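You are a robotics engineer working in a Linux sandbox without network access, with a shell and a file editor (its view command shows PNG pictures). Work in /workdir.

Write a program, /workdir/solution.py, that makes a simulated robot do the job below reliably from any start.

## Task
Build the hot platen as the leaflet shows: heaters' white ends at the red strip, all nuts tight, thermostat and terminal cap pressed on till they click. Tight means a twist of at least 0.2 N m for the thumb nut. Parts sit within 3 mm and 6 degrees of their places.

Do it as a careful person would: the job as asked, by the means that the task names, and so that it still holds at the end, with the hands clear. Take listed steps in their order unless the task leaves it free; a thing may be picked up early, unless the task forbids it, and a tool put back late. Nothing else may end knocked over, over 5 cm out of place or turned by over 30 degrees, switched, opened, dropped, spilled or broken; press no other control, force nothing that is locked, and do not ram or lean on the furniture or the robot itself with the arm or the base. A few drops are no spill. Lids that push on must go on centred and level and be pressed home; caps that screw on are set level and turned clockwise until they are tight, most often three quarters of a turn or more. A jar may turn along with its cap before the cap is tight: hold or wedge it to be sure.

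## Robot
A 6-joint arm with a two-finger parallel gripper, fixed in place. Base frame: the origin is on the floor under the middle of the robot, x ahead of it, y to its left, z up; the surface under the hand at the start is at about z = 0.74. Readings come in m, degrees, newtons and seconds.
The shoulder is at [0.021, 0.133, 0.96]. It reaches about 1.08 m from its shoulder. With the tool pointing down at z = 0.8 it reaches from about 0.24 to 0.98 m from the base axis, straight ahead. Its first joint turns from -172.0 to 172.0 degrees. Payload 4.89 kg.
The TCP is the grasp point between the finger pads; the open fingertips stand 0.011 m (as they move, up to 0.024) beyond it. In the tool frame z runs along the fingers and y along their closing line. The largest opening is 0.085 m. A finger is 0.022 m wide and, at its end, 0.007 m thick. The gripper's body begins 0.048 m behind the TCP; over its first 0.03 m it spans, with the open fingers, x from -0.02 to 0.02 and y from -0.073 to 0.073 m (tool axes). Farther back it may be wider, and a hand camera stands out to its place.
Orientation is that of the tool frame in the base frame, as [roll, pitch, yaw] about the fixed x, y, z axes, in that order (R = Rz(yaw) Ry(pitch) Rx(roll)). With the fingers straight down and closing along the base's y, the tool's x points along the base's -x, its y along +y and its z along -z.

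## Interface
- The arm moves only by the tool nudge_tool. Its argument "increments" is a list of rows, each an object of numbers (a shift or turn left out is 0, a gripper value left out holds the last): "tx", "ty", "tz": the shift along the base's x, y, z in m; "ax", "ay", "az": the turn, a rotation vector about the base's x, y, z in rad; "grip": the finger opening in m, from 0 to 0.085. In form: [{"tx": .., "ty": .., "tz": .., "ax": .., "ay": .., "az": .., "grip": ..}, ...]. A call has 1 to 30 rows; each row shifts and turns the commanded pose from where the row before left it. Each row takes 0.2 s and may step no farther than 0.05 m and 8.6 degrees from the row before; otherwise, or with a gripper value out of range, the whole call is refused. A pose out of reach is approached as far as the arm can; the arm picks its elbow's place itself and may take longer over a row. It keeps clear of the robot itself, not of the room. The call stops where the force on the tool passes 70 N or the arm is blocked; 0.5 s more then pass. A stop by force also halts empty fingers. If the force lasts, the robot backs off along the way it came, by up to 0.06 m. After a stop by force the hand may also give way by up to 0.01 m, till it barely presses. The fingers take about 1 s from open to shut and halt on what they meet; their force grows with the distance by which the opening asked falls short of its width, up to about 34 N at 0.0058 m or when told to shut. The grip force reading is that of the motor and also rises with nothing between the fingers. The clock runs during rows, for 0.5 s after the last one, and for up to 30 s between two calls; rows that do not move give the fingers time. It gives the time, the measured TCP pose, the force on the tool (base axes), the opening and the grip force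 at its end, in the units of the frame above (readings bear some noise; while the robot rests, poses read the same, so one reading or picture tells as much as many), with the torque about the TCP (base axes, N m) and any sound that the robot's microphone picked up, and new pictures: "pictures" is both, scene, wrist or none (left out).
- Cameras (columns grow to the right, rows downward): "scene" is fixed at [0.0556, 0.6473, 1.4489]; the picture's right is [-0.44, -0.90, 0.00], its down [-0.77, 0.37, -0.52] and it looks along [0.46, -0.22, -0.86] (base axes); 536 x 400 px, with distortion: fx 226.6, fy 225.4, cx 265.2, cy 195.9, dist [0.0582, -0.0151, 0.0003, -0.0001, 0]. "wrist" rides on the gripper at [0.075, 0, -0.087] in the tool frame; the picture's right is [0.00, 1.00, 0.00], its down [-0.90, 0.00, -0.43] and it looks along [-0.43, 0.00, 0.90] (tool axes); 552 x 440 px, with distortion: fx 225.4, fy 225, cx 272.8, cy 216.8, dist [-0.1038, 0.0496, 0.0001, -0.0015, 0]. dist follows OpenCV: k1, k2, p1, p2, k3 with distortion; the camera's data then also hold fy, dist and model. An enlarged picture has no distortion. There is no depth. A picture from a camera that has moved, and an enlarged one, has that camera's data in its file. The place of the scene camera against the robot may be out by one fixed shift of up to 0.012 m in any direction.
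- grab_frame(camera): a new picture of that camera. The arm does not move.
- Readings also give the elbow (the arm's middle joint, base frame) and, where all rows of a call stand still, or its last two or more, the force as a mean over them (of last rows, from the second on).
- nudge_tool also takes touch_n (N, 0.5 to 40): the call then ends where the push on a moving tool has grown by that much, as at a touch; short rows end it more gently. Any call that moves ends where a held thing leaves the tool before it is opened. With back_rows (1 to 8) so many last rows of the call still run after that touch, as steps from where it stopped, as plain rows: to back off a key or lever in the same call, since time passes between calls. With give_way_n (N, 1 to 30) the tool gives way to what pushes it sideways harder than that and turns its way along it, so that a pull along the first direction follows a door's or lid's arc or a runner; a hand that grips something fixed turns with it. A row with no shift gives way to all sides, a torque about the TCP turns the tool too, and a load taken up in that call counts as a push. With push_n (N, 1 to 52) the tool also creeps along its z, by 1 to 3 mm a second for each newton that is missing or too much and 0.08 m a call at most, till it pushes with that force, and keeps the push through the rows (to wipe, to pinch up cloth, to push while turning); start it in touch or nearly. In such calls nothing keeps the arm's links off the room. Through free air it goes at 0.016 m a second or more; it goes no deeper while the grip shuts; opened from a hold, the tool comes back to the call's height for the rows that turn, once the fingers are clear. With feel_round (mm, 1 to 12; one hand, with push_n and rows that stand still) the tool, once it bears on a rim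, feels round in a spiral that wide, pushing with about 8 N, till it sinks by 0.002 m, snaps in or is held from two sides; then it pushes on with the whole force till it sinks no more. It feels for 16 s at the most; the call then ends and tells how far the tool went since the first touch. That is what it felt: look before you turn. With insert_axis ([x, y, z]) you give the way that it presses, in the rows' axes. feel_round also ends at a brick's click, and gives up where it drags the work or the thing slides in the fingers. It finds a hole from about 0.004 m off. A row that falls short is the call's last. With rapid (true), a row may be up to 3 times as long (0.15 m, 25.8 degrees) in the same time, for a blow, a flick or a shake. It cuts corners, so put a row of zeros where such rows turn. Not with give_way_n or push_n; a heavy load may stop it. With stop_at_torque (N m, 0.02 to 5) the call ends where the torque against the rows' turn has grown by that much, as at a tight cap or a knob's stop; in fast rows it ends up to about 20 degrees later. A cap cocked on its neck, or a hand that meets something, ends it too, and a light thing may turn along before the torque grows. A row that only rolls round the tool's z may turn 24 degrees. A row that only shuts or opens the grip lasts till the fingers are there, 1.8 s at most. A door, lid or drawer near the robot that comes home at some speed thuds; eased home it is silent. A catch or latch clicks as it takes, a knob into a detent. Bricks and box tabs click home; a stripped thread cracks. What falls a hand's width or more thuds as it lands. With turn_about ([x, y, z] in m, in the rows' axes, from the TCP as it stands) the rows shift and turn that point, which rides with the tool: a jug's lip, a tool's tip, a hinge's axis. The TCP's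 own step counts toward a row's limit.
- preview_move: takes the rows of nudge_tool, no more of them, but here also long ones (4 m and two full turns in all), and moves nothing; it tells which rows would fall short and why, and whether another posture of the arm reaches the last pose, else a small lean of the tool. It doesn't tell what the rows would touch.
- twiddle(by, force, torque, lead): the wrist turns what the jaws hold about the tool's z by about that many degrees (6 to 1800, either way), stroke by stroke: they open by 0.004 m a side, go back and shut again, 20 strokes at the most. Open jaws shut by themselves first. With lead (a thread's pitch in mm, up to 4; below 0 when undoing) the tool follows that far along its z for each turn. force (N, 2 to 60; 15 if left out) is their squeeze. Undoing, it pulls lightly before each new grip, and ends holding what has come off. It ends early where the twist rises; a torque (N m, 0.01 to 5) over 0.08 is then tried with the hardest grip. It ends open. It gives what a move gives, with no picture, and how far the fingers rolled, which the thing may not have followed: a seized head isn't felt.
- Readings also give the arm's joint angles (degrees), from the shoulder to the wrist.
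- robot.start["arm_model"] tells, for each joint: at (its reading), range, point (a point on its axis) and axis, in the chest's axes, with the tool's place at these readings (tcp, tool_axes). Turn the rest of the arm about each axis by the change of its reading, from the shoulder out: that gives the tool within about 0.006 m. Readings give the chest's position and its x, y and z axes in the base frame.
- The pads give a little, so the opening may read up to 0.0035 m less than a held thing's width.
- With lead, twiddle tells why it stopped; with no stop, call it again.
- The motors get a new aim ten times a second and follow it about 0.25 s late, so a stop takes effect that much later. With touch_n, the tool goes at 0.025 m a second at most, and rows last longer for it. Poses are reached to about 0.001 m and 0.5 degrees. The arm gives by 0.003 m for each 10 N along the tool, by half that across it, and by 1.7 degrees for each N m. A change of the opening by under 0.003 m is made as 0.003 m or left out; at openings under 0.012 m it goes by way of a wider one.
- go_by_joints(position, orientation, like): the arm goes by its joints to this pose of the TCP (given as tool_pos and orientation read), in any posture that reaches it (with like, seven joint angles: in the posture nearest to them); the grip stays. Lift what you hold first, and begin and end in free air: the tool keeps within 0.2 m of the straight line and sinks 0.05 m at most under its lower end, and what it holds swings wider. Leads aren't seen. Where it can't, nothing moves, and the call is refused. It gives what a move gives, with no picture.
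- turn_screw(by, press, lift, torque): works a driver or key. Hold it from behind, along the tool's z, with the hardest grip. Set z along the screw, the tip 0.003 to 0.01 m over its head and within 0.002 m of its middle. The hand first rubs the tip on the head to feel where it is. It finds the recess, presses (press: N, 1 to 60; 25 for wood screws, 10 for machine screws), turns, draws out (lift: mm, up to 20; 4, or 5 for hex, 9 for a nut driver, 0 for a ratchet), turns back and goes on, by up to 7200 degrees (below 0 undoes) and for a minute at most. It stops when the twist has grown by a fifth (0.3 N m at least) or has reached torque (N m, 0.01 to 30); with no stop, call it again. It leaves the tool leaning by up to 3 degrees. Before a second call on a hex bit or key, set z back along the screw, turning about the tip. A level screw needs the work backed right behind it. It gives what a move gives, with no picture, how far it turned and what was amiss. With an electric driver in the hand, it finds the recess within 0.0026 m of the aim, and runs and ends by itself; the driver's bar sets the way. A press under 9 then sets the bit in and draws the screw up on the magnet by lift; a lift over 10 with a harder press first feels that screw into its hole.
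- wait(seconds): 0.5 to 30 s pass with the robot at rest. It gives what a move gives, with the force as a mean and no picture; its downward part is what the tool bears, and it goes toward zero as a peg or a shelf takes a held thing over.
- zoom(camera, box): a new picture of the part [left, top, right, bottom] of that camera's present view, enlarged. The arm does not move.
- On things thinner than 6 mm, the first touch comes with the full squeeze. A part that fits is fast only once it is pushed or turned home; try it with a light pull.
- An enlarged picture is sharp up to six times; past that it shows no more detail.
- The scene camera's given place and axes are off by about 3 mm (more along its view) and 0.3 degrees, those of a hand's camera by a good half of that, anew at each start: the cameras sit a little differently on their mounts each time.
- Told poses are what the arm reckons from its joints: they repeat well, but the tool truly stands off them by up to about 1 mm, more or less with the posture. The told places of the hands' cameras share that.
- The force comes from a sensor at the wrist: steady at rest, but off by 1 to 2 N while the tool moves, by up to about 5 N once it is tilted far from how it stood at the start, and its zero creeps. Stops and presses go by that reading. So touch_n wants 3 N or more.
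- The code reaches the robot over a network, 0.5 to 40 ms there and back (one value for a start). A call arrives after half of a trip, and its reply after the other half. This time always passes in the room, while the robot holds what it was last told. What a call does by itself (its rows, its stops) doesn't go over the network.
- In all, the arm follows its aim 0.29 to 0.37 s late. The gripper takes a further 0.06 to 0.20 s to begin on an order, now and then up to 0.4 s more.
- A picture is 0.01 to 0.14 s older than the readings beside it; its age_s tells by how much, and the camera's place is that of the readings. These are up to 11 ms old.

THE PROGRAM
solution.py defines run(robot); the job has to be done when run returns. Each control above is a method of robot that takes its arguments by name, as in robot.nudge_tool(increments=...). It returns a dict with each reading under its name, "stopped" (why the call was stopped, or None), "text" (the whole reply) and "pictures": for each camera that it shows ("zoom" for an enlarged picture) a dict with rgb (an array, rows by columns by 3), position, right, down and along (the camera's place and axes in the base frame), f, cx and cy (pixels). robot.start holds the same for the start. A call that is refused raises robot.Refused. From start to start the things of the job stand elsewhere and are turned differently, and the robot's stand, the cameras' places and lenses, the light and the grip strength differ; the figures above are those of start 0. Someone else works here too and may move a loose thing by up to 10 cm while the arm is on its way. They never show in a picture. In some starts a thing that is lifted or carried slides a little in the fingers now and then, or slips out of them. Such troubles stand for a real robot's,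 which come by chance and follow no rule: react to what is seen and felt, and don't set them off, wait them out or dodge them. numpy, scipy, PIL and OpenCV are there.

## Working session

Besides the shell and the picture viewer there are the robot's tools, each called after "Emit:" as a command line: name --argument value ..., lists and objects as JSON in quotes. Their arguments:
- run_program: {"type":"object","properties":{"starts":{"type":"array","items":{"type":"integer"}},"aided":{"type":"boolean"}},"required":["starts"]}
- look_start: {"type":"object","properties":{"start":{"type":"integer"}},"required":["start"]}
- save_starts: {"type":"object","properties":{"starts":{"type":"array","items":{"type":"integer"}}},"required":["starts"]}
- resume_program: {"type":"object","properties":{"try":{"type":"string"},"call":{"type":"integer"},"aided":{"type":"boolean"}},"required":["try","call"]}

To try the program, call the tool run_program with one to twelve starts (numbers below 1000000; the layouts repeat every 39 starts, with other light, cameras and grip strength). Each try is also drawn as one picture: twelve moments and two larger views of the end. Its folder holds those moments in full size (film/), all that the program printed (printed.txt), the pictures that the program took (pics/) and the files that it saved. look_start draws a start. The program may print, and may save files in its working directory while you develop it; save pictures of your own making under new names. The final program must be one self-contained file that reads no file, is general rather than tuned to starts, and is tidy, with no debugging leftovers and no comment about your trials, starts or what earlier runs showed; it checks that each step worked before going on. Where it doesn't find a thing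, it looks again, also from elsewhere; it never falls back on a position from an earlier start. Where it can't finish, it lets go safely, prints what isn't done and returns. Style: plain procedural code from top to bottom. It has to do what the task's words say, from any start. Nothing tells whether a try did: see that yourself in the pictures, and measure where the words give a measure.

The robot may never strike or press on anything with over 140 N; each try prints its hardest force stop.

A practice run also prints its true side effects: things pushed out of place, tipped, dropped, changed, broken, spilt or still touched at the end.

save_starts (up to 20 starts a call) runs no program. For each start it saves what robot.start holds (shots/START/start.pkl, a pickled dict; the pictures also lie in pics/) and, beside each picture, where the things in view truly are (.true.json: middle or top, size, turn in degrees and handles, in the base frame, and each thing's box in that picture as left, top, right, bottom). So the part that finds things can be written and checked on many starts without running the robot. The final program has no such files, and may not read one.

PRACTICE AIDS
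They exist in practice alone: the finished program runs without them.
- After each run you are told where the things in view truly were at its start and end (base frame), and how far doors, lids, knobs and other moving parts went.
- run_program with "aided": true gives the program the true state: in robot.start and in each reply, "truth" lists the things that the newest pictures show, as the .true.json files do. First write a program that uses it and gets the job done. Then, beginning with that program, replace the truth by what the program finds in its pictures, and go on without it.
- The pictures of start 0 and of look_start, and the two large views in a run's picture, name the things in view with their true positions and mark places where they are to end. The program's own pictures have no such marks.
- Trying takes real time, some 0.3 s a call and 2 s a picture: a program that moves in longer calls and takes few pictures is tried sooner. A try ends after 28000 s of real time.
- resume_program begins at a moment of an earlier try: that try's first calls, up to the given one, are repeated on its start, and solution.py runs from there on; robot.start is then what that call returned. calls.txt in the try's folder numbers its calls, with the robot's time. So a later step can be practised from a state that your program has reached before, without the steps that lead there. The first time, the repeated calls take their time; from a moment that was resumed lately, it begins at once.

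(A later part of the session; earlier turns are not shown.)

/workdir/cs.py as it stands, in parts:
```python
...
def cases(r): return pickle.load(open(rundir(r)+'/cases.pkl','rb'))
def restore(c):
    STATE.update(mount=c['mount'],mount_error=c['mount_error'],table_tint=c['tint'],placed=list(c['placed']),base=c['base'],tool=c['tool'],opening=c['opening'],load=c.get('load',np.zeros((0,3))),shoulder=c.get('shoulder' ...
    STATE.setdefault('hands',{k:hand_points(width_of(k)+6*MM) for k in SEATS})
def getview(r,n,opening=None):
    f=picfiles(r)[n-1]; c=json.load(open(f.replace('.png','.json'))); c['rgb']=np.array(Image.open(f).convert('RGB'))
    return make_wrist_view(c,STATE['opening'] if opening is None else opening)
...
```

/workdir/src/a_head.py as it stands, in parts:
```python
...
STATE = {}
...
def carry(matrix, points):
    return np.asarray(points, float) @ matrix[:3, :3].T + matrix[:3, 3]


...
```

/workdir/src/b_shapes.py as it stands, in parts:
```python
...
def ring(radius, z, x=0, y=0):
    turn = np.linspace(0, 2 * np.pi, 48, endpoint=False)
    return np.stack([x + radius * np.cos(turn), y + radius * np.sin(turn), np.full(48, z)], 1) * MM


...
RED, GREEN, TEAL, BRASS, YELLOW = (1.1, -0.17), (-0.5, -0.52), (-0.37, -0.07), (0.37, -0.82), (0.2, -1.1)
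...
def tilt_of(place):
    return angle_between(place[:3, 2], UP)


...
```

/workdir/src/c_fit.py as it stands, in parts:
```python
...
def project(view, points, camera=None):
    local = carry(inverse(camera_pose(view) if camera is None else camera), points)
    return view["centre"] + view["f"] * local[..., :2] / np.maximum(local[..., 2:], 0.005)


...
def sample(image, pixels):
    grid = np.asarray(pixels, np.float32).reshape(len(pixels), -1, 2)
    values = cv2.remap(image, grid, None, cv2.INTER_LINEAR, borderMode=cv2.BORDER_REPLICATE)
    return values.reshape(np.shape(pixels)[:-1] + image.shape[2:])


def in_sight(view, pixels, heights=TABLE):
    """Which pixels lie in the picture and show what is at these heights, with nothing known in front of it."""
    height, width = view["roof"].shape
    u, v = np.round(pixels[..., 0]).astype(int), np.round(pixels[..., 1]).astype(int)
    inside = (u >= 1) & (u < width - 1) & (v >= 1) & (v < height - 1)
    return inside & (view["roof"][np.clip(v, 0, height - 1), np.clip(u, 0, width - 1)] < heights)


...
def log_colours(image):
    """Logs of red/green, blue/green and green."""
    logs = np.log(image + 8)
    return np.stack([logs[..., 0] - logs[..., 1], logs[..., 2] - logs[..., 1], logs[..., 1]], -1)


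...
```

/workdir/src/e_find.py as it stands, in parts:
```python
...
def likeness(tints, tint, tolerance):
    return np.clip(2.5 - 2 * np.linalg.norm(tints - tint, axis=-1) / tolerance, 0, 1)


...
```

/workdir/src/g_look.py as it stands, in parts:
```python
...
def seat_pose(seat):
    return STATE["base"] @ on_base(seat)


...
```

```bash
cd /workdir && cat src/h_*.py src/i_*.py
```

```text
# ---------------------------------------------------------------- choosing where and how to grip and to let go

def clutter(tops, kind, place):
    """Heights for all but the part itself that these top views show: flat things, small things, and big ones."""
    wide = tops[0]
    taken = wide["seen"] & ~over_platen(wide["spots"])
    for top in tops:
        taken &= ~(top["bare"] | covered_by(top, kind, place))
    taken = ndimage.binary_opening(taken, np.ones((2, 2)))
    depth = ndimage.distance_transform_edt(taken | ~wide["seen"]) * CELL
    big = (depth > 0.07) & taken
    flat = np.max([likeness(wide["tint"], tint, 0.2) for tint in (WOOD, COPPER, PALE_GREEN)], axis=0) > 0.5
    heights = np.where(flat, 0.011, 0.02) * taken
    if big.any():
        heights = np.maximum(heights, 2 * depth * taken * (ndimage.distance_transform_edt(~big) * CELL < 0.08))
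    return heights


def ground_round(point, loose=None):
    """Height maps round a point, a cell to the mm: the platen, loose things, and both with a margin."""
    corner = point[:2] - 0.2
    firm = np.zeros((400, 400), np.float32)
    solids = [carry(STATE["base"], solid) for solid in BASE_SOLIDS]
    solids += [carry(seat_pose(seat), s["points"] * (1, 0.5 if kind == "heater" else 1, 1))
               for kind, seat in STATE["placed"] for s in SHAPES[kind]]
    for solid in sorted(solids, key=lambda points: points[:, 2].max()):
        cells = cv2.convexHull(np.int32((solid[:, :2] - corner) / MM + 0.5))
        cv2.fillConvexPoly(firm, cells, solid[:, 2].max() - TABLE)
    loose = np.zeros_like(firm) if loose is None else cv2.resize(np.float32(loose), (400, 400), interpolation=0)
    near = cv2.dilate(np.maximum(firm, loose), cv2.getStructuringElement(cv2.MORPH_ELLIPSE, (11, 11)))
    return {"corner": corner, "layers": np.pad(np.stack([firm, loose, near], -1), ((1, 1), (1, 1), (0, 0)))}


def heights_at(ground, points):
    cells = np.clip(np.int32((points[:, :2] - ground["corner"]) / MM + 1.5), 0, 401)
    return ground["layers"][cells[:, 1], cells[:, 0]]


def hand_points(opening):
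    """Points all over the hand, its camera and the wrist, in the tool frame."""
    pieces = hand_pieces(opening) + [cuboid((45, 98), (-30, 30), (-120, -80)), cuboid((-36, 36), (-36, 36), (-280, -85))]
    shares = np.arange(4)[:, None] / 6
    points = [(piece[:, None, None] * shares + piece[None, :, None] * (1 - shares)).reshape(-1, 3) for piece in pieces]
    return np.unique(np.round(np.vstack(points), 4), axis=0)


def crowding(tool, hand, ground):
    """What it costs to have the hand there: endless if it meets the table or the platen."""
    points = carry(tool, hand)
    depths = heights_at(ground, points) - (points[:, 2:] - TABLE)
    if depths[:, 0].max() > MM:
        return np.inf
    return np.sum(np.clip(depths[:, 1:] / 0.004, 0, 1) * [1, 0.05])


def lean_of(tool):
    return angle_between(tool[:3, 2], -UP)


def grasps(kind, place):
    """The tool poses that grip a part where it lies, each with a cost for leaning or being off its middle."""
    if kind in LONG or LYING[0] < tilt_of(place) < LYING[1]:
        yaws = heading(place[:3, 0 if kind in LONG else 2]) + np.array([0, 180])
    else:
        yaws = range(0, 360, 15)
    rolls = (0, -4, 4, -8, 8) if kind in LONG else (0,)
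    offsets = (0, -8, 8, -16, 16, -24, 24, -32, 32, -42, 42, -52, 52) if kind in LONG else (0, -3, 3, -6, 6)
    tips = cuboid((-11, 11), np.array([-1, 1]) * (GRIPS[kind][0] / 2 + 11), (5,))
    found = []
    for yaw, lean, roll in product(yaws, (0, -5, 5, -10, 10, -20, 20, -30, 30, -45, 45, -55, -62), rolls):
        turn = tool_turn(yaw, lean) @ spin("x", roll)
        for offset in offsets:
            spot = carry(place, GRIPS[kind][1] * MM * UP) + offset * MM * towards(yaw)
            spot[2] = max(spot[2], TABLE + 0.0017 - np.min(tips @ turn[2]))
            tool = pose(spot - turn[:, 2] * (finger_reach(width_of(kind)) - 0.005), turn)
            found.append((0.08 * abs(lean) + 0.6 * abs(roll) + 6 * abs(offset) / offsets[-1], tool))
    return sorted(found, key=lambda grasp: grasp[0])


def as_gripped(kind, held):
    """A part's pose in the tool frame once the pads have centred it and turned it square to them."""
    position = held[:3, 3] * [1, 0, 1]
    if kind == "cover":
        return pose(position, held[:3, :3])
    axis = unit(held[:3, 0 if kind in LONG else 2] * [1, 0, 1])
    side = np.array([0, -np.sign(axis[0]) or 1, 0])
    if kind in LONG:
        return pose(position, np.stack([axis, side, np.cross(axis, side)], 1))
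    return pose(position, np.stack([np.cross(side, axis), side, axis], 1))


def plan_release(kind, held, start, targets, ground):
    """The best of the tool poses that put a held part at one of the targets: (cost, target's number, pose)."""
    turns = range(0, 360, 15) if kind in ROUND else (0, 180) if kind in ("bar", "block") else (0,)
    best = np.inf, None, None
    for number, target in enumerate(targets):
        for turn in turns:
            tool = target @ pose(turn=spin("z", turn)) @ inverse(held)
            cost = 0.5 * number + 0.1 * lean_of(tool)
            if cost < best[0] and lean_of(tool) < 65 and within_reach(tool):
                cost += abs(last_joint(tool)) / 150 + abs(last_joint(tool) - last_joint(start)) / 200
                cost += 15 * apart(carry(tool, STATE["mount"][:3, 3]), np.mean(targets, axis=0)[:3, 3])
                if cost < best[0]:
                    best = min(best, (cost + crowding(tool, STATE["hands"][kind], ground), number, tool),
                               key=lambda plan: plan[0])
    return best


def plan_grasp(kind, place, ground, targets, target_ground):
    """The best way to bring a part to one of the targets: (cost, pose to grip at, target's number, pose to let go)."""
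    best = np.inf, None, None, None
    for cost, tool in grasps(kind, place):
        if cost >= best[0]:
            break
        cost += 20 * sum(alike(tool, other, 0.006, 23) for other in STATE["failed"])
        if cost < best[0] and within_reach(tool):
            cost += abs(last_joint(tool)) / 100 + crowding(tool, STATE["hands"][kind], ground)
            if cost < best[0]:
                release = plan_release(kind, as_gripped(kind, inverse(tool) @ place), tool, targets, target_ground)
                if cost + release[0] < best[0]:
                    best = cost + release[0], tool, *release[1:]
    return best


def aligned(kind, held, target, tool):
    """The tool pose that puts a held part at a target, with the part turned about as it is at the given one."""
    turn = heading((inverse(target) @ tool @ held)[:3, 0])
    return target @ pose(turn=spin("z", turn if kind in ROUND else 180 * round(turn / 180))) @ inverse(held)


def resting_places(kind, place):
    """Looks for bare table near a part and well within reach. Returns the poses in which it could rest there."""
    point = place[:3, 3]
    stand_over(point)
    top = top_view(look(point, 0.5), point, 0.36)
    angle = heading(place[:3, 0]) if kind == "cover" else bearing_of(point) + 90
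    room = stencil(*((90, 80) if kind == "cover" else PATCHES[kind][3]), angle, -99, 99 + 25)
    free = top["bare"] | ndimage.binary_dilation(covered_by(top, kind, place), iterations=2)
    taken = cv2.filter2D(np.float32(~free), -1, room, borderType=cv2.BORDER_REPLICATE)
    radius = np.linalg.norm((top["spots"] - STATE["shoulder"])[..., :2], axis=2)
    cost = 20 * taken + np.linalg.norm(top["spots"] - point, axis=2) + 20 * np.maximum(radius - 0.87, 0)
    spot = top["spots"][np.unravel_index(np.argmin(cost), cost.shape)]
    turns = [spin("z", angle), spin("z", angle + 180)][:2 if kind == "heater" else 1]
    if kind in ROUND:
        lying = [spin("yz", [90, angle])]
        turns = lying if kind == "sensor" else turns + lying * (tilt_of(place) > LYING[1])
    places = [pose(spot - turn @ patch_middle(kind), turn) for turn in turns]
    return [shifted(rest, -lowest(kind, rest) * UP) for rest in places]


def plan_shove(kind, place, ground, way, length, height):
    """The best stroke of the shut fingers that moves a long part along a level way: (cost, first pose, last pose)."""
    points = carry(place, points_of(kind))
    middle = carry(place, patch_middle(kind))
    behind = middle + (np.min((points - middle) @ way) - 0.012) * way
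    hand, best = hand_points(0), (np.inf, None, None)
    for swing, lean, side in product((0, -8, 8, -16, 16, 90, -90, 180), (0, -20, -45, -55), (0, -4, 4, -8, 8)):
        turn = tool_turn(heading(way) + swing, lean)
        tips = cuboid((-11, 11), (-7, 7), (24,)) @ turn.T
        spot = behind + side * MM * np.cross(UP, way) - np.max(tips @ way) * way
        spot[2] = TABLE + height - tips[:, 2].min()
        stroke = [pose(spot + share * (length + 0.012) * way, turn) for share in np.linspace(0, 1, 5)]
        cost = 0.08 * abs(lean) + 0.3 * abs(side)
        if cost < best[0] and within_reach(stroke[0]) and within_reach(stroke[-1]):
            cost += abs(last_joint(stroke[0])) / 100 + sum(crowding(tool, hand, ground) for tool in stroke)
            best = min(best, (cost, stroke[0], stroke[-1]), key=lambda plan: plan[0])
    return best


# ---------------------------------------------------------------- handling a part

def holding(kind):
    return -4 * MM < STATE["opening"] - width_of(kind) < 2.5 * MM


def let_go(kind):
    set_grip(width_of(kind) + 6 * MM)
    STATE["load"] = np.zeros((0, 3))
    rise(0.045)


def refit(kind, place, slack):
    """Looks at a resting part and fits it again, free to shift by about slack mm and to turn on what it rests on."""
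    upward = np.abs(place[2, :3])
    freedom = np.r_[0.4 + slack * np.sqrt(np.maximum(1 - upward ** 2, 0)), 0.4 + slack * upward]
    view = look(carry(place, points_of(kind)), 0.012)
    return max((fit([view], SHAPES[kind], place, freedom, reaches) for reaches in ((1.5, 1, 0.7), (4, 2.5, 1.5, 0.7))),
               key=lambda result: result[1])


def take(kind, place, tool):
    """Grips a part and lifts it. Returns its pose in the tool frame, or None."""
    if travel(drawn_in(shifted(tool, 0.035 * UP)), grip=width_of(kind) + 7 * MM):
        STATE["failed"].append(tool)
        return None
    now, score = refit(kind, place, 3)
    if score < 0.3:
        return None
    tool = now @ inverse(place) @ tool
    move(drawn_in(shifted(tool, 0.022 * UP)), tool, step=0.005, touch_n=7)
    if np.linalg.norm(difference(tool, STATE["tool"])[:3]) < 3 * MM:
        set_grip(0)
        if holding(kind):
            held = as_gripped(kind, inverse(STATE["tool"]) @ now)
            STATE["load"] = carry(held, points_of(kind))
            rise(0.03)
            return held
    STATE["failed"].append(tool)
    let_go(kind)
    return None


def measure_held(kind, held):
    """Fits a part where it is in the fingers, since it may have slid down or turned between the pads."""
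    view = look(carry(STATE["tool"] @ held, points_of(kind)), 0.01)
    guess = view["tool"] @ held
    freedom = (1.5, 1, 0.5, 0.7, 0.7, 0 if kind in ROUND else 2)
    place, score = fit([view], SHAPES[kind], guess, freedom, (3, 2, 1, 0.7, 0.5))
    freedom = (4, 4, 4, 5, 5, 8) if kind == "cover" else (1, 1, 4, 1, 2, 1) if kind in ROUND else (4, 1, 4, 1, 7, 1)
    for drop, turn in ((0, 0), (4, 0), (8, 0), (0, -8), (0, 8), (0, -20), (0, 20))[:3 if kind in ROUND else None]:
        pads = view["tool"] @ pose([0, 0, 0.015])
        sway = pads @ pose(turn=spin("y", turn)) @ inverse(pads)
        slid, fitness = fit([view], SHAPES[kind], shifted(sway @ guess, -drop * MM * UP), freedom,
                            (7, 4, 2.5, 1.5, 0.7, 0.5))
        if fitness - 0.12 > score and (slid[2, 3] < guess[2, 3] + MM or kind not in ROUND):
            place, score = slid, fitness - 0.12
        if score > 0.7:
            break
    held = inverse(view["tool"]) @ place
    STATE["load"] = carry(held, points_of(kind))
    return held


def set_down(kind, tool):
    """Lowers what the hand holds till it rests, and lets go."""
    travel(drawn_in(shifted(tool, 0.025 * UP)))
    move(shifted(tool, -MM * UP), step=0.004, touch_n=5)
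    let_go(kind)


def aim_at(kind, seat):
    """A seat's pose, corrected by a close look at the stud or terminal that the part goes on to."""
    target = seat_pose(seat)
    if kind not in PEGS:
        return target
    view = look(carry(target, PEGS[kind]["points"]), 0.01)
    place, score = fit([view], [PEGS[kind]], target, (1, 1, 0, 0, 0, 0), (1.5, 1, 0.7, 0.5))
    return place if score > 0.45 else target


def line_up(kind, held, seat, goal):
    """Brings a held part just over its seat. Returns the part's pose in the hand and the tool's goal, or None."""
    over = (ENTRIES[kind][0] + 28) * MM * UP
    for _ in range(4):
        if goal is None or travel(shifted(goal, over)) or not holding(kind):
            break
        held = measure_held(kind, held)
        if kind == "cover" or track_base():
            better = aligned(kind, held, aim_at(kind, seat), goal)
            if alike(goal, better, 0.008, 5):
                near = shifted(better, over - 0.024 * UP)
                move(near, step=0.012)
                settle(near, carry(held, cuboid((-72, 72) if kind in ("bar", "block", "cover") else (0,), (0,), (0,))))
                return held, better
        elif not recover_base():
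            break
        goal = plan_release(kind, held, goal, [seat_pose(seat)], ground_round(STATE["base"][:3, 3]))[2]
    return held, None


def lower(kind, goal):
    """Lowers a part from just over its seat, feeling for the way where it catches. Tells whether it found it."""
    def above():
        return STATE["tool"][2, 3] - goal[2, 3]

    entry, found = np.array(ENTRIES[kind]) * MM
    move(shifted(STATE["aim"], -min(8 * MM, entry) * UP), step=0.0015, touch_n=4)
    for newtons, radius in ((5, 1.5), (5, 3), (8, 1.5), (16, 0)):
        move(shifted(STATE["aim"], -(above() + MM) * UP), step=0.003, touch_n=5)
        caught = above()
        if caught > 2 * MM and holding(kind):
            push(newtons)
        if above() > max(found, caught - MM) and holding(kind) and radius and kind != "heater":
            push(8, feel_round=radius)
        if above() < found or not holding(kind) or kind == "heater":
            break
    return above() < found and holding(kind)


def press_home(*forces):
    """Pushes harder and harder till there is a click."""
    for newtons in forces:
        push(newtons)
        if STATE["clicked"]:
            return


def put(kind, held, seat, goal):
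    """Puts a held part in a seat and lets go. Returns None, or the part's pose in the hand if it is still there."""
    for _ in range(3):
        held, goal = line_up(kind, held, seat, goal)
        if goal is None:
            break
        STATE["clicked"] = False
        if lower(kind, goal) or (kind in CLICKING and STATE["clicked"]):
            if kind in CLICKING:
                press_home(20, 32)
            let_go(kind)
            return None
        rise(0.02)
    return held


def shove(kind, place, ground):
    """Tips a long part over if it stands on its edge, draws it in if it is far, else slides it out lengthways."""
    middle = carry(place, patch_middle(kind))
    along = towards(heading(place[:3, 0]))
    across = np.cross(UP, along)
    low = lowest(kind, place)
    if tilt_of(place) > LYING[0]:
        strokes = [(side * across, 0.022, low + width_of(kind) - 0.005) for side in (1, -1)]
    elif radius_of(middle) > 0.9:
        strokes = [(-np.sign(across @ towards(bearing_of(middle))) * across, 0.06, low + 0.003)]
    else:
        sides = sorted((1, -1), key=lambda side: side * along @ (STATE["base"][:3, 3] - middle))
        strokes = [(side * along, 0.06, low + 0.004) for side in sides]
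    plans = [plan_shove(kind, place, ground, *stroke) for stroke in strokes]
    _, first, last = plans[np.argmin([plan[0] + 30 * number for number, plan in enumerate(plans)])]
    if first is None or travel(drawn_in(shifted(first, 0.035 * UP)), grip=0):
        return
    if not move(first, step=0.005, touch_n=7):
        move(last, step=0.005, touch_n=8)
        move(changed(STATE["aim"], 0.08 * difference(last, first)))
    rise(0.04)


# ---------------------------------------------------------------- finishing and checking a part in its seat

def offset_in_seat(kind, seat, above=0.0):
    """Looks at a seat. Returns where the part is in the seat's frame, or None if no part shows there."""
    target = seat_pose(seat)
    guess = shifted(target, above * UP)
    for again in (False, True):
        if again:
            stand_over(target[:3, 3], 0.23, 0.04)
            track_base()
        view = look(carry(guess, points_of(kind)), 0.012)
        freedom = (3, 1, 1, 0, 1, 1) if kind == "heater" else (0.7, 0.7, 3, 1.5, 1.5, 0.7)
        place, score = max((fit([view], SHAPES[kind], guess, freedom, reaches)
                            for reaches in ((1.5, 1, 0.7), (4, 2.5, 1.5, 0.7))), key=lambda result: result[1])
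        if score > 0.3 and marks_score([view], kind, place) > -0.18:
            return inverse(target) @ place
    return None


def upright_over(kind, seat, offset, height):
    """A tool pose with the fingertips that high over the foot of a round part in its seat."""
    spot = carry(seat_pose(seat) @ offset, [0, 0, height]) + finger_reach(width_of(kind)) * UP
    tools = [with_last_joint(spot, -UP, joint) for joint in range(-90, 91, 15)]
    ground = ground_round(spot)
    return min(tools, key=lambda tool: crowding(tool, STATE["hands"][kind], ground)
               + abs(last_joint(tool) - last_joint(STATE["tool"])) / 200)


def press_on_top(kind, seat, offset):
    tool = upright_over(kind, seat, offset, points_of(kind)[:, 2].max())
    travel(shifted(tool, 0.02 * UP), grip=0)
    move(shifted(tool, 0.005 * UP), step=0.01)
    move(shifted(tool, -0.004 * UP), step=0.002, touch_n=5)
    press_home(25, 38, 52)
    rise(0.045)
    set_grip(width_of(kind) + 6 * MM)


def tighten(seat, offset):
    """Turns a nut down its stud. Tells whether the twist rose to the torque."""
    tool = upright_over("nut", seat, offset, 0.005)
    travel(shifted(tool, 0.02 * UP), grip=width_of("nut") + 8 * MM)
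    settle(shifted(tool, 0.02 * UP), np.zeros((1, 3)))
    move(shifted(STATE["aim"], -0.02 * UP), step=0.004, touch_n=7)
    stopped = "" if STATE["tool"][2, 3] - tool[2, 3] < 4 * MM else "blocked"
    for _ in range(3):
        stopped = stopped or call("twiddle", by=1800, force=20, torque=NUT_TORQUE, lead=1.0)
    rise(0.045)
    return "rose to the torque" in stopped


def make_fast(kind, seat):
    """Presses or tightens a part that has been put in its seat, and checks how it sits. Tells whether it is done."""
    fast = kind != "nut" and (kind not in CLICKING or STATE["clicked"])
    for turn in range(5):
        if kind != "cover":
            track_base()
        offset = offset_in_seat(kind, seat, 0.0 if fast else 0.003)
        if offset is None or np.abs(offset[:2, 3]).max() > (5 if kind == "cover" else 2.6) * MM or tilt_of(offset) > 5:
            return False
        if offset[2, 3] < 2 * MM and (fast or kind in CLICKING and turn):
            return True
        if kind == "nut" and offset[2, 3] < 0.009:
            fast = tighten(seat, offset)
        elif kind in CLICKING and turn < 2:
            press_on_top(kind, seat, offset)
            fast = STATE["clicked"]
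        else:
            return False
    return False


def finish(kind, seat):
    """Books a part as placed if it can be made fast in that seat."""
    STATE["placed"].append((kind, seat))
    done = make_fast(kind, seat)
    if not done:
        STATE["placed"].pop()
    return done


# ---------------------------------------------------------------- the job

def add_part(kind, place, tops):
    """Brings a loose part to a seat, or at least a step nearer. Tells whether it filled a seat."""
    seats = free_seats(kind)
    targets = [seat_pose(seat) for seat in seats]
    STATE["clicked"] = False
    for seat, target in zip(seats, targets):
        right_way = kind not in ("heater", "cover") or angle_between(place[:3, 0], target[:3, 0]) < 10
        if np.linalg.norm(place[:3, 3] - target[:3, 3]) < 0.009 and right_way and finish(kind, seat):
            return True
    STATE["leads"].insert(0, carry(place, patch_middle(kind)))
    ground = ground_round(tops[0]["middle"], clutter(tops, kind, place))
    if kind in LONG and tilt_of(place) > LYING[0]:
        return shove(kind, place, ground)

    plan, rests = plan_grasp(kind, place, ground, targets, ground_round(STATE["base"][:3, 3])), []
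    if plan[0] > 14:
        rests = resting_places(kind, place)
        detour = plan_grasp(kind, place, ground, rests, ground_round(rests[0][:3, 3]))
        plan, rests = (detour, rests) if detour[0] + 8 < plan[0] else (plan, [])
    cost, tool, number, goal = plan
    if kind in LONG and (cost > 50 or len(STATE["failed"]) > 2):
        STATE["failed"].clear()
        return shove(kind, place, ground)
    held = None if tool is None else take(kind, place, tool)
    if held is None:
        return False

    if holding(kind) and rests:
        place = rests[number]
        held = measure_held(kind, held)
        STATE["leads"][0] = carry(place, patch_middle(kind))
        return set_down(kind, aligned(kind, held, place, goal))
    if holding(kind):
        held = put(kind, held, seats[number], goal)
        if held is None:
            STATE["leads"][0] = targets[number][:3, 3]
            return finish(kind, seats[number])
    if STATE["opening"] > 3 * MM:
        STATE["failed"].append(tool)
        return set_down(kind, place @ inverse(held))
    STATE["leads"][0] = STATE["tool"][:3, 3] * [1, 1, 0] + TABLE * UP
    return let_go(kind)


def assemble():
    """Works through the leaflet's steps, and stops at the first that can't be done."""
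    move(shifted(STATE["aim"], (TABLE + 0.21 - STATE["aim"][2, 3]) * UP))
    survey((0.6, 0.92), -8)
    if not find_base():
        return
    for kind in SEATS:
        list_leads(kind)
        setbacks = 0
        while free_seats(kind):
            found = setbacks < 14 and search(kind)
            if not found:
                return
            if add_part(kind, *found):
                STATE["failed"].clear()
                STATE["leads"] = [lead for lead in STATE["leads"] if not over_platen(lead)]
                setbacks = 0
            else:
                setbacks += 1
                recover_base()


def run(robot):
    start = robot.start
    STATE.clear()
    STATE.update(robot=robot, lens=start["pictures"]["wrist"], mount_error=np.zeros(6), load=np.zeros((0, 3)),
                 shoulder=np.add(start["chest position"], start["arm_model"]["point"][0]), clicked=False,
                 hands={kind: hand_points(width_of(kind) + 6 * MM) for kind in SEATS}, placed=[], failed=[])
    take_in(start)
    STATE.update(aim=STATE["tool"], mount=inverse(STATE["tool"]) @ told_pose(STATE["lens"]),
                 bearings=table_bearings(start["pictures"]["scene"]))
    try:
        assemble()
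    except robot.Refused as refusal:
        print(f"The robot refused a call: {refusal}")
    if len(STATE["load"]):
        move(shifted(STATE["aim"], (TABLE - STATE["aim"][2, 3]) * UP), step=0.004, touch_n=5)
        set_grip(STATE["opening"] + 6 * MM)
    rise(max(TABLE + 0.21 - STATE["aim"][2, 3], 0))
    missing = [f"{kind} ({len(free_seats(kind))})" for kind in SEATS if free_seats(kind)]
    print("Not done: " + ", ".join(missing) if missing else "The platen is built.")
```

```bash
cd /workdir && cat dev.py cs.py sm.py pm.py ed.py t14.py
```

```text
# ---- development logging (never part of the final program)
import functools, time as _time, pickle as _pickle
np.set_printoptions(suppress=True, linewidth=250, precision=2)
_LOG = open("log.txt", "w", buffering=1)
_D = {"clock": 0, "pics": 0, "calls": 0, "depth": 0, "truth": None}
def _show(P):
    return str(np.round(np.r_[(P[:3, 3]) * 1e3, Rotation.from_matrix(P[:3, :3]).as_euler('xyz', degrees=True)], 1)).replace('  ', ' ').replace('  ', ' ')
def _fmt(x):
    if isinstance(x, np.ndarray):
        return _show(x) if x.shape == (4, 4) else str(np.round(x * 1e3).astype(int)) if x.size <= 3 else '~'
    if isinstance(x, (tuple, list)): return '(' + ','.join(map(_fmt, x[:6])) + ')'
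    if isinstance(x, dict): return '{}'
    if isinstance(x, (float, np.floating)): return '%.3g' % x
    return str(x)[:70]
def _log(*a): print('%6.0f c%d p%d ' % (_D["clock"], _D["calls"], _D["pics"]) + ' ' * _D["depth"] + ' '.join(map(str, a)), file=_LOG)
def _wrap(name, args=True, enter=False):
    fn = globals()[name]
    @functools.wraps(fn)
    def inner(*a, **k):
        if enter: _log('>', name, ' '.join(map(_fmt, a)))
        _D["depth"] += 1; t = _time.process_time()
        try: r = fn(*a, **k)
        finally: _D["depth"] -= 1
        t = _time.process_time() - t
        _log(name, ' '.join(map(_fmt, a)) if args and not enter else '', '->', _fmt(r), '[%.0fs cpu]' % t if t > 4 else '')
        return r
    globals()[name] = inner
for _n in ("table_bearings", "calibrate", "recover_base", "refit", "offset_in_seat", "tighten", "press_on_top", "resting_places", "plan_grasp", "take", "lower", "finish", "set_down", "shove", "sightings", "line_up"): _wrap(_n, _n in ("sightings", "offset_in_seat"))
for _n in ("inspect", "survey", "add_part"): _wrap(_n, enter=True)
_fit = fit
def fit(*a, **k):
    r = _fit(*a, **k); _D.setdefault("fits", []).append(r[1]); return r
def _scored(name, what):
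    fn = globals()[name]
    def inner(*a, **k):
        _D["fits"] = []; b = STATE.get("base"); r = fn(*a, **k)
        _log(name, what(a, r, b), 'best %.2f of %d' % (max(_D["fits"] + [0]), len(_D["fits"]))); return r
    globals()[name] = inner
_scored("track_base", lambda a, r, b: _show(inverse(b) @ STATE["base"]))
_scored("measure_held", lambda a, r, b: _show(r) + ' d' + _show(inverse(a[1]) @ r))
_scored("aim_at", lambda a, r, b: _show(inverse(seat_pose(a[1])) @ r))
_scored("offset_in_seat", lambda a, r, b: '')
_scored("recover_base", lambda a, r, b: _show(inverse(b) @ STATE["base"]))
_scored("calibrate", lambda a, r, b: _show(STATE["base"]) + str(STATE["mount_error"] * 1e3))
_look = look
def look(*a):
    t = STATE["tool"]; v = _look(*a); d = difference(t, v["tool"])
    if np.abs(d[:3]).max() > 0.0004 or np.abs(d[3:]).max() > 0.003: _log('   drift', d[:3] * 1e3, np.degrees(d[3:]))
    return v
_identify = identify
def identify(views, *a):
    r = _identify(views, *a)
    if len(views) > 1: _log('identify', _fmt(r))
    return r
_NAMES = {'cartridge heater': 'heater', 'heat sensor': 'sensor', 'copper clamp bar': 'bar', 'insulating block': 'block', 'platen cover': 'cover', 'white spacer': 'spacer', 'safety thermostat': 'thermostat', 'terminal cap': 'cap', 'thumb nut': 'nut'}
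_MID = dict(heater=0, sensor=14.5, bar=5, block=6, cover=27.5, spacer=7, thermostat=9, cap=9, nut=7.5)
_CASES = []
def _truth(kind, place):
    if place is None or kind not in _MID: return None
    c = carry(place, [0, 0, _MID[kind] * MM]); T = [t for t in _D["truth"] or [] if _NAMES.get(t["name"]) == kind]
    t = min(T, key=lambda t: np.linalg.norm(c - t["centre"]), default=None)
    if t and np.linalg.norm(c - t["centre"]) < 0.04:
        _log('    vs truth', np.round((c - t["centre"]) * 1e3, 1), 'tilt', t.get("tilt"), '%.1f' % tilt_of(place)); return t
def _case(name, place_of):
    fn = globals()[name]
    def inner(*a, **k):
        before = dict(load=STATE["load"], shoulder=STATE["shoulder"], tool=STATE["tool"], base=STATE.get("base"), p0=_D["pics"]); r = fn(*a, **k)
        place = place_of(a, r)
        _CASES.append(dict(name=name, args=a, result=r if name != "inspect" else r and r[0], pic=_D["pics"], truth=a and _truth(a[0], place), mount=STATE["mount"], mount_error=STATE["mount_error"], opening=STATE["opening"], tint=STATE["table_tint"], placed=list(STATE["placed"]), base_after=STATE.get("base"), **before))
        return r
    globals()[name] = inner
_case("inspect", lambda a, r: r and r[0]); _case("refit", lambda a, r: r[0]); _case("measure_held", lambda a, r: STATE["tool"] @ r)
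_case("track_base", lambda a, r: None); _case("recover_base", lambda a, r: None); _case("offset_in_seat", lambda a, r: None if r is None else seat_pose(a[1]) @ r); _case("aim_at", lambda a, r: None)
_lower = lower
def lower(kind, goal):
    _D["goal"] = goal; _log('start', _show(inverse(pose(goal[:3, 3])) @ STATE["tool"]))
    return _lower(kind, goal)
class _Robot:
    def __init__(s, r): s._r = r
    def __getattr__(s, n):
        f = getattr(s._r, n)
        if n in ("start", "Refused"): return f
        def g(**k):
            r = f(**k); _D["calls"] += 1; _D["clock"] = r.get("clock", _D["clock"]); _D["pics"] += bool(r.get("pictures"))
            if n == "zoom": _D["truth"] = r.get("truth")
            if n != "zoom" and (r["stopped"] or r.get("heard") or n != "nudge_tool" or "push_n" in k or max(map(abs, r["force"])) > 6):
                g0 = _D.get("goal", np.eye(4))[:3, 3]
                _log('  .', n, {a: b for a, b in k.items() if a not in ("increments", "insert_axis")}, np.round((r["tool_pos"] - g0) * 1e3, 1), 'F', r["force"], r.get("mean force", ''), r["gripper_width"], r.get("heard") or '', r.get("fingers rolled", ''), (r["stopped"] or '')[:75])
            return r
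        return g
_run = run
def run(robot):
    try: _run(_Robot(robot))
    finally: _pickle.dump(_CASES, open("cases.pkl", "wb")); _log('END', STATE.get("placed") and len(STATE["placed"]))
"""offline replay of saved cases with the current src"""
import glob,json,pickle,numpy as np,cv2
from PIL import Image
exec(''.join(open(f).read() for f in sorted(glob.glob('/workdir/src/*.py'))))
np.set_printoptions(suppress=True,linewidth=220,precision=2)
def rundir(r): return sorted(glob.glob("/workdir/runs/%s*"%r),key=len)[0]
def picfiles(r): return sorted(glob.glob(rundir(r)+'/pics/*zoom*.png'),key=lambda f:int(f.split('/')[-1].split('_')[0]))
def cases(r): return pickle.load(open(rundir(r)+'/cases.pkl','rb'))
def restore(c):
    STATE.update(mount=c['mount'],mount_error=c['mount_error'],table_tint=c['tint'],placed=list(c['placed']),base=c['base'],tool=c['tool'],opening=c['opening'],load=c.get('load',np.zeros((0,3))),shoulder=c.get('shoulder',np.array([.06,0,.96])),failed=[],leads=[],rejected=[])
    STATE.setdefault('hands',{k:hand_points(width_of(k)+6*MM) for k in SEATS})
def getview(r,n,opening=None):
    f=picfiles(r)[n-1]; c=json.load(open(f.replace('.png','.json'))); c['rgb']=np.array(Image.open(f).convert('RGB'))
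    return make_wrist_view(c,STATE['opening'] if opening is None else opening)
def uselook(v):
    global look
    def look(*a): STATE['tool']=v['tool']; return v
def show(P): return np.round(np.r_[P[:3,3]*1e3,Rotation.from_matrix(P[:3,:3]).as_euler('xyz',degrees=True)],1)
def draw(view,items,k=1):
    im=cv2.resize(np.clip(view['image'],0,255).astype(np.uint8)[:,:,::-1],None,fx=k,fy=k,interpolation=cv2.INTER_CUBIC).copy()
    for shapes,place in items:
        for s in shapes:
            e=find_edges(view,place,s,.0005) if s['tilts'][0]<=tilt_of(place)<s['tilts'][1] else None
            if e:
                for u,w in zip(project(view,carry(place,e['points'])),e['weights']): cv2.circle(im,tuple(int(x) for x in ((u+.5)*k-.5)*16),16,(255,0,255) if w>.3 else (0,255,255),-1,cv2.LINE_AA,4)
    return im
def grid(ims,cols,k=1,out='/workdir/pics/m1.png'):
    h=max(i.shape[0] for i in ims);w=max(i.shape[1] for i in ims)
    ims=[cv2.copyMakeBorder(i,0,h-i.shape[0],0,w-i.shape[1],cv2.BORDER_CONSTANT) for i in ims]
    while len(ims)%cols: ims.append(ims[0]*0)
    M=np.vstack([np.hstack(ims[i:i+cols]) for i in range(0,len(ims),cols)])
    cv2.imwrite(out,cv2.resize(M,None,fx=k,fy=k,interpolation=cv2.INTER_AREA))
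"""anomaly-only summary of runs: sm.py RUNPREFIX [width]"""
import sys,glob,re
W=int(sys.argv[2]) if len(sys.argv)>2 else 260
for d in sorted(glob.glob('/workdir/runs/%s*'%sys.argv[1]),key=lambda d:int(d.split('start')[-1])):
    try: L=open(d+'/log.txt').read().splitlines()
    except OSError: print(d,'no log'); continue
    print('==',d.split('/')[-1],L[-1].strip(),'|',open(d+'/printed.txt').read().strip()[-200:])
    ev=[];kind='base';p0=0;t0=0;nones=0
    for l in L:
        m=re.match(r'\s*(\d+) c(\d+) p(\d+) +(.*)',l)
        if not m: continue
        t,c,p,s=int(m[1]),int(m[2]),int(m[3]),re.sub(' +',' ',m[4]); w=s.split()
        nums=lambda x:[float(v) for v in re.findall(r'-?\d+\.?\d*',x)]
        if s.startswith('> survey') and t>5: ev.append('SURVEY@p%d'%p)
        if s.startswith('> inspect'): kind=w[2]
        if s.startswith('inspect -> None'): ev.append('none@p%d'%p)
        if s.startswith('> add_part'): p0=p;t0=t
        if s.startswith('calibrate [') and float(w[-3])<.65: ev.append('calib %s'%w[-3])
        if s.startswith('plan_grasp'):
            v=s.split('(')[1].split(',')[0]
            if float(v)>14: ev.append('cost '+v)
        if s.startswith('take -> None'): ev.append('TAKEFAIL@p%d'%p)
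        if s.startswith('refit') and nums(s.split('],')[1])[0]<.5: ev.append('refit %s@p%d'%(nums(s.split('],')[1])[0],p))
        if s.startswith('measure_held'):
            dd=nums(s.split(' d[')[1].split(']')[0])
            if max(map(abs,dd[:3]))>2.5 or max(map(abs,dd[3:5]))>3 or float(w[-3])<.55: ev.append('slid%s s%s@p%d'%(str([round(x) for x in dd]).replace(' ',''),w[-3],p))
        if s.startswith(('track_base [','recover_base [')):
            dd=nums(s.split('[')[1].split(']')[0])
            if max(map(abs,dd))>3.5 or float(w[-3])<.52: ev.append('%s%s s%s@p%d'%(w[0][:5],str([round(dd[i]) for i in (0,1,5)]).replace(' ',''),w[-3],p))
        if s.startswith('vs truth'):
            dd=nums(s.split('[')[1].split(']')[0])
            if max(map(abs,dd))>2.6: ev.append('err%s@p%d'%(str([round(x) for x in dd]).replace(' ',''),p))
        if s.startswith('line_up') and s.rstrip().endswith('None)'): ev.append('NOLINE@p%d'%p)
        if s.startswith('lower -> False'): ev.append('LOWERFAIL@p%d'%p)
        if s.startswith('finish -> False'): ev.append('FINISHFAIL@p%d'%p)
        if s.startswith('tighten -> False'): ev.append('TIGHTFAIL')
        for k in ('set_down','shove','press_on_top'):
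            if s.startswith(k): ev.append(k)
        if s.startswith('. '):
            if 'feel_round' in s: ev.append('feel')
            if re.search("'touch_n': (12|7|8)",s) and 'stopped' in s: ev.append('touch%s@c%d'%(re.search(r"'touch_n': (\d+)",s)[1],c))
            for k in ('thud','crack','left the','blocked','passed','short'):
                if k in s: ev.append('%s@c%d'%(k.upper(),c))
        if s.startswith('add_part'):
            ok='True' in s
            if ev and (not ok or set(ev)!={'feel'}): print(('  %4ds p%d %s %s: '%(t0,p0,kind,'ok' if ok else 'NO')+' '.join(ev))[:W])
            ev=[]
    if ev: print(('  end: '+kind+' '+' '.join(ev))[:W])
import sys,glob,cv2,numpy as np
run=sorted(glob.glob('/workdir/runs/%s*'%sys.argv[1]),key=len)[0]; cols=int(sys.argv[2]); k=float(sys.argv[3])
fs=sorted(glob.glob(run+'/pics/*zoom*.png'),key=lambda f:int(f.split('/')[-1].split('_')[0]))
ims=[]
for n in sys.argv[4:]:
    im=cv2.imread(fs[int(n)-1]); im=cv2.resize(im,(int(552*k),int(443*k)),interpolation=cv2.INTER_AREA); cv2.putText(im,n,(4,18),0,.6,(0,255,255),2); ims.append(im)
while len(ims)%cols: ims.append(ims[0]*0)
cv2.imwrite('/workdir/pics/m1.png',np.vstack([np.hstack(ims[i:i+cols]) for i in range(0,len(ims),cols)]))
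def sub(path,old,new,count=1):
    path='/workdir/'+path if not path.startswith('/') else path
    s=open(path).read()
    assert old in s,(path,old)
    open(path,'w').write(s.replace(old,new,count))
def redef(path,name,new):
    """replace top-level function `name` by text `new`"""
    import re
    path='/workdir/'+path
    s=open(path).read()
    m=re.search(r'^def %s\(.*?(?=^\S|\Z)'%name,s,re.S|re.M) 
    start=s.index('def %s('%name) if s.startswith('def %s('%name) else s.index('\ndef %s('%name)+1
    n=re.search(r'\n\n\n(?=\S)',s[start:])
    end=start+n.start()+1 if n else len(s)
    open(path,'w').write(s[:start]+new.strip('\n')+'\n'+s[end:] if new.strip() else s[:start]+s[end+2:])
exec(open('cs.py').read())
r='018_start17'
c=[c for c in cases(r) if c['pic']==95][0]; restore(c); V=[getview(r,94),getview(r,95)]
m=carry(c['result'],patch_middle('sensor'))
for W in (V,V[:1]):
    P,s=identify(W,'sensor',m,0); print(show(P),heading(P[:3,2]),s,marks_score(W,'sensor',P))
import collections
E=collections.defaultdict(list)
for s in (1,2,3,4,7,10,14,17):
    r='018_start%d'%s
    for c in cases(r):
        k=c['args'][0] if c['args'] else None
        if c['name']=='offset_in_seat' and k in('heater','sensor','thermostat') and c['result'] is not None:
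            restore(c); STATE['base']=c['base_after']; E[k+' seat'].append(marks_score([getview(r,c['pic'])],k,seat_pose(c['args'][1])@c['result']))
        if c['name']=='inspect' and k in('sensor','thermostat') and c['result'] is not None:
            restore(c); E[k].append(marks_score([getview(r,c['pic']-1),getview(r,c['pic'])],k,c['result']))
        if c['name']=='measure_held' and k in ROUND:
            restore(c); uselook(getview(r,c['pic'])); h=measure_held(*c['args']); d=show(inverse(c['args'][1])@h)
            if np.abs(d).max()>1.2: print(s,c['pic'],k,d)
for k in E: print(k,np.array(E[k]))
```

```bash
cd /workdir && python pm.py 018_start17 3 0.8 94 95 97 99 100 101 && ls runs | tail -12 && nproc && free -g
```

```text
016_start2
017_start0
017_start1
017_start2
018_start1
018_start10
018_start14
018_start17
018_start2
018_start3
018_start4
018_start7
2
               total        used        free      shared  buff/cache   available
Mem:               3           0           3           0           0           3
Swap:              0           0           0
```

View /workdir/pics/m1.png

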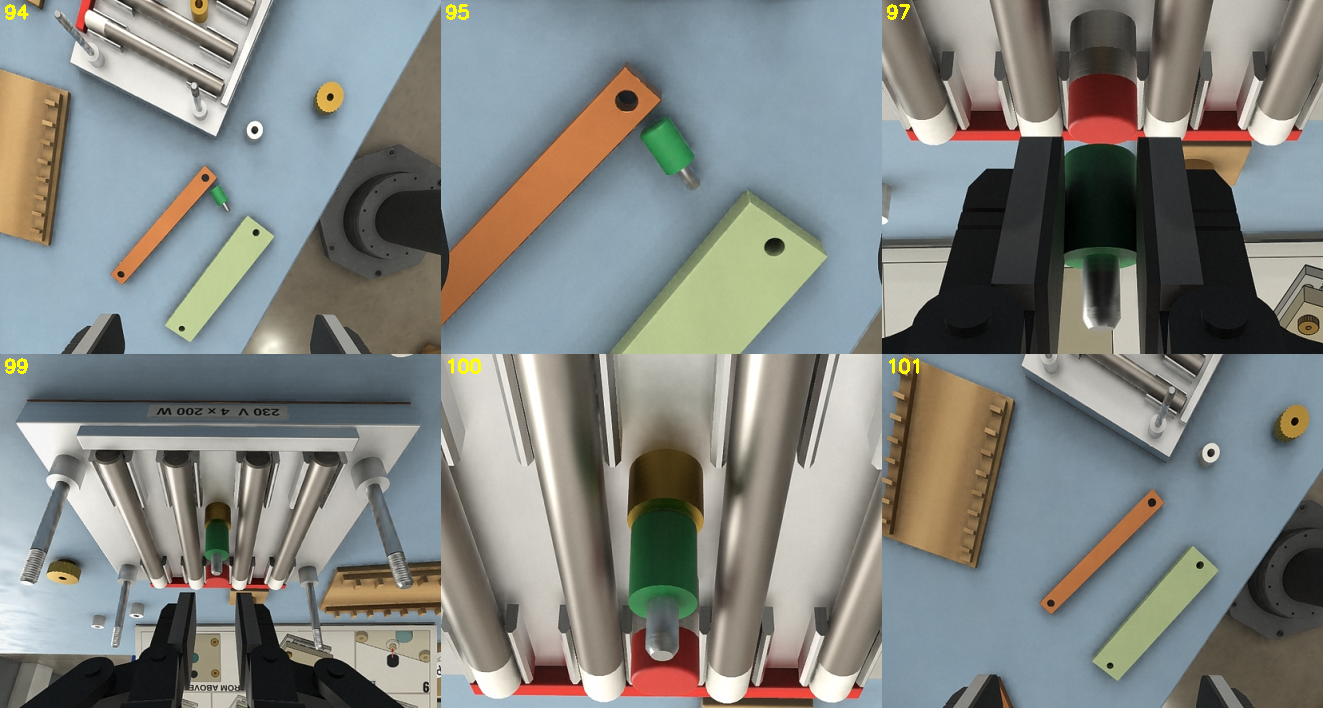

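```bash
cd /workdir && cat > t15.py <<'EOF'
exec(open('cs.py').read())
import collections
E=collections.defaultdict(list)
def frac(views,kind,place,spots,tint,tol):
    shown = [(view, project(view, carry(place, spots))) for view in views]
    t = np.vstack([log_colours(sample(view["image"], pixels))[in_sight(view, pixels), :2] for view, pixels in shown])
    return np.mean(likeness(t - STATE["table_tint"], tint, tol))
sp={'sensor':(np.vstack([ring(r,29) for r in (1,2.5,4)]),GREEN),'thermostat':(np.vstack([ring(r,18) for r in (1,3,5)]),RED)}
for r in ['018_start%d'%s for s in (1,2,3,4,7,10,14,17)]:
    for c in cases(r):
        k=c['args'][0] if c['args'] else None
        if c['name']=='offset_in_seat' and k in('sensor','thermostat') and c['result'] is not None:
            restore(c); STATE['base']=c['base_after']; print(r,k,'seat',[round(frac([getview(r,c['pic'])],k,seat_pose(c['args'][1])@c['result'],*sp[k],tol),2) for tol in (.3,.4,.5,.7)])
        if c['name']=='inspect' and k in('sensor','thermostat') and c['result'] is not None and tilt_of(c['result'])<50:
            restore(c); print(r,k,'insp',[[round(frac([getview(r,c['pic']-d)],k,c['result'],*sp[k],tol),2) for tol in (.3,.4,.5,.7)] for d in (0,1)])
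EOF
python t15.py | sed 's/np.float[0-9]*//g; s/[()]//g'
```

```text
018_start1 thermostat insp [[1.0, 1.0, 1.0, 1.0], [1.0, 1.0, 1.0, 1.0]]
018_start1 thermostat seat [1.0, 1.0, 1.0, 1.0]
018_start1 sensor insp [[1.0, 1.0, 1.0, 1.0], [1.0, 1.0, 1.0, 1.0]]
018_start1 sensor seat [1.0, 1.0, 1.0, 1.0]
018_start3 thermostat insp [[1.0, 1.0, 1.0, 1.0], [1.0, 1.0, 1.0, 1.0]]
018_start3 thermostat seat [1.0, 1.0, 1.0, 1.0]
018_start3 sensor insp [[1.0, 1.0, 1.0, 1.0], [1.0, 1.0, 1.0, 1.0]]
018_start3 sensor seat [1.0, 1.0, 1.0, 1.0]
018_start4 thermostat insp [[1.0, 1.0, 1.0, 1.0], [1.0, 1.0, 1.0, 1.0]]
018_start4 thermostat seat [1.0, 1.0, 1.0, 1.0]
018_start4 sensor insp [[1.0, 1.0, 1.0, 1.0], [1.0, 1.0, 1.0, 1.0]]
018_start4 sensor seat [1.0, 1.0, 1.0, 1.0]
018_start7 thermostat insp [[1.0, 1.0, 1.0, 1.0], [1.0, 1.0, 1.0, 1.0]]
018_start7 thermostat seat [1.0, 1.0, 1.0, 1.0]
018_start7 sensor insp [[1.0, 1.0, 1.0, 1.0], [1.0, 1.0, 1.0, 1.0]]
018_start7 sensor seat [1.0, 1.0, 1.0, 1.0]
018_start10 thermostat insp [[1.0, 1.0, 1.0, 1.0], [1.0, 1.0, 1.0, 1.0]]
018_start10 thermostat seat [1.0, 1.0, 1.0, 1.0]
018_start10 sensor insp [[1.0, 1.0, 1.0, 1.0], [1.0, 1.0, 1.0, 1.0]]
018_start10 sensor seat [1.0, 1.0, 1.0, 1.0]
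018_start14 thermostat insp [[1.0, 1.0, 1.0, 1.0], [1.0, 1.0, 1.0, 1.0]]
018_start14 thermostat seat [1.0, 1.0, 1.0, 1.0]
018_start14 sensor insp [[1.0, 1.0, 1.0, 1.0], [1.0, 1.0, 1.0, 1.0]]
018_start14 sensor seat [1.0, 1.0, 1.0, 1.0]
018_start17 thermostat insp [[1.0, 1.0, 1.0, 1.0], [1.0, 1.0, 1.0, 1.0]]
018_start17 thermostat seat [1.0, 1.0, 1.0, 1.0]
018_start17 sensor seat [0.6, 0.77, 0.89, 0.99]
```

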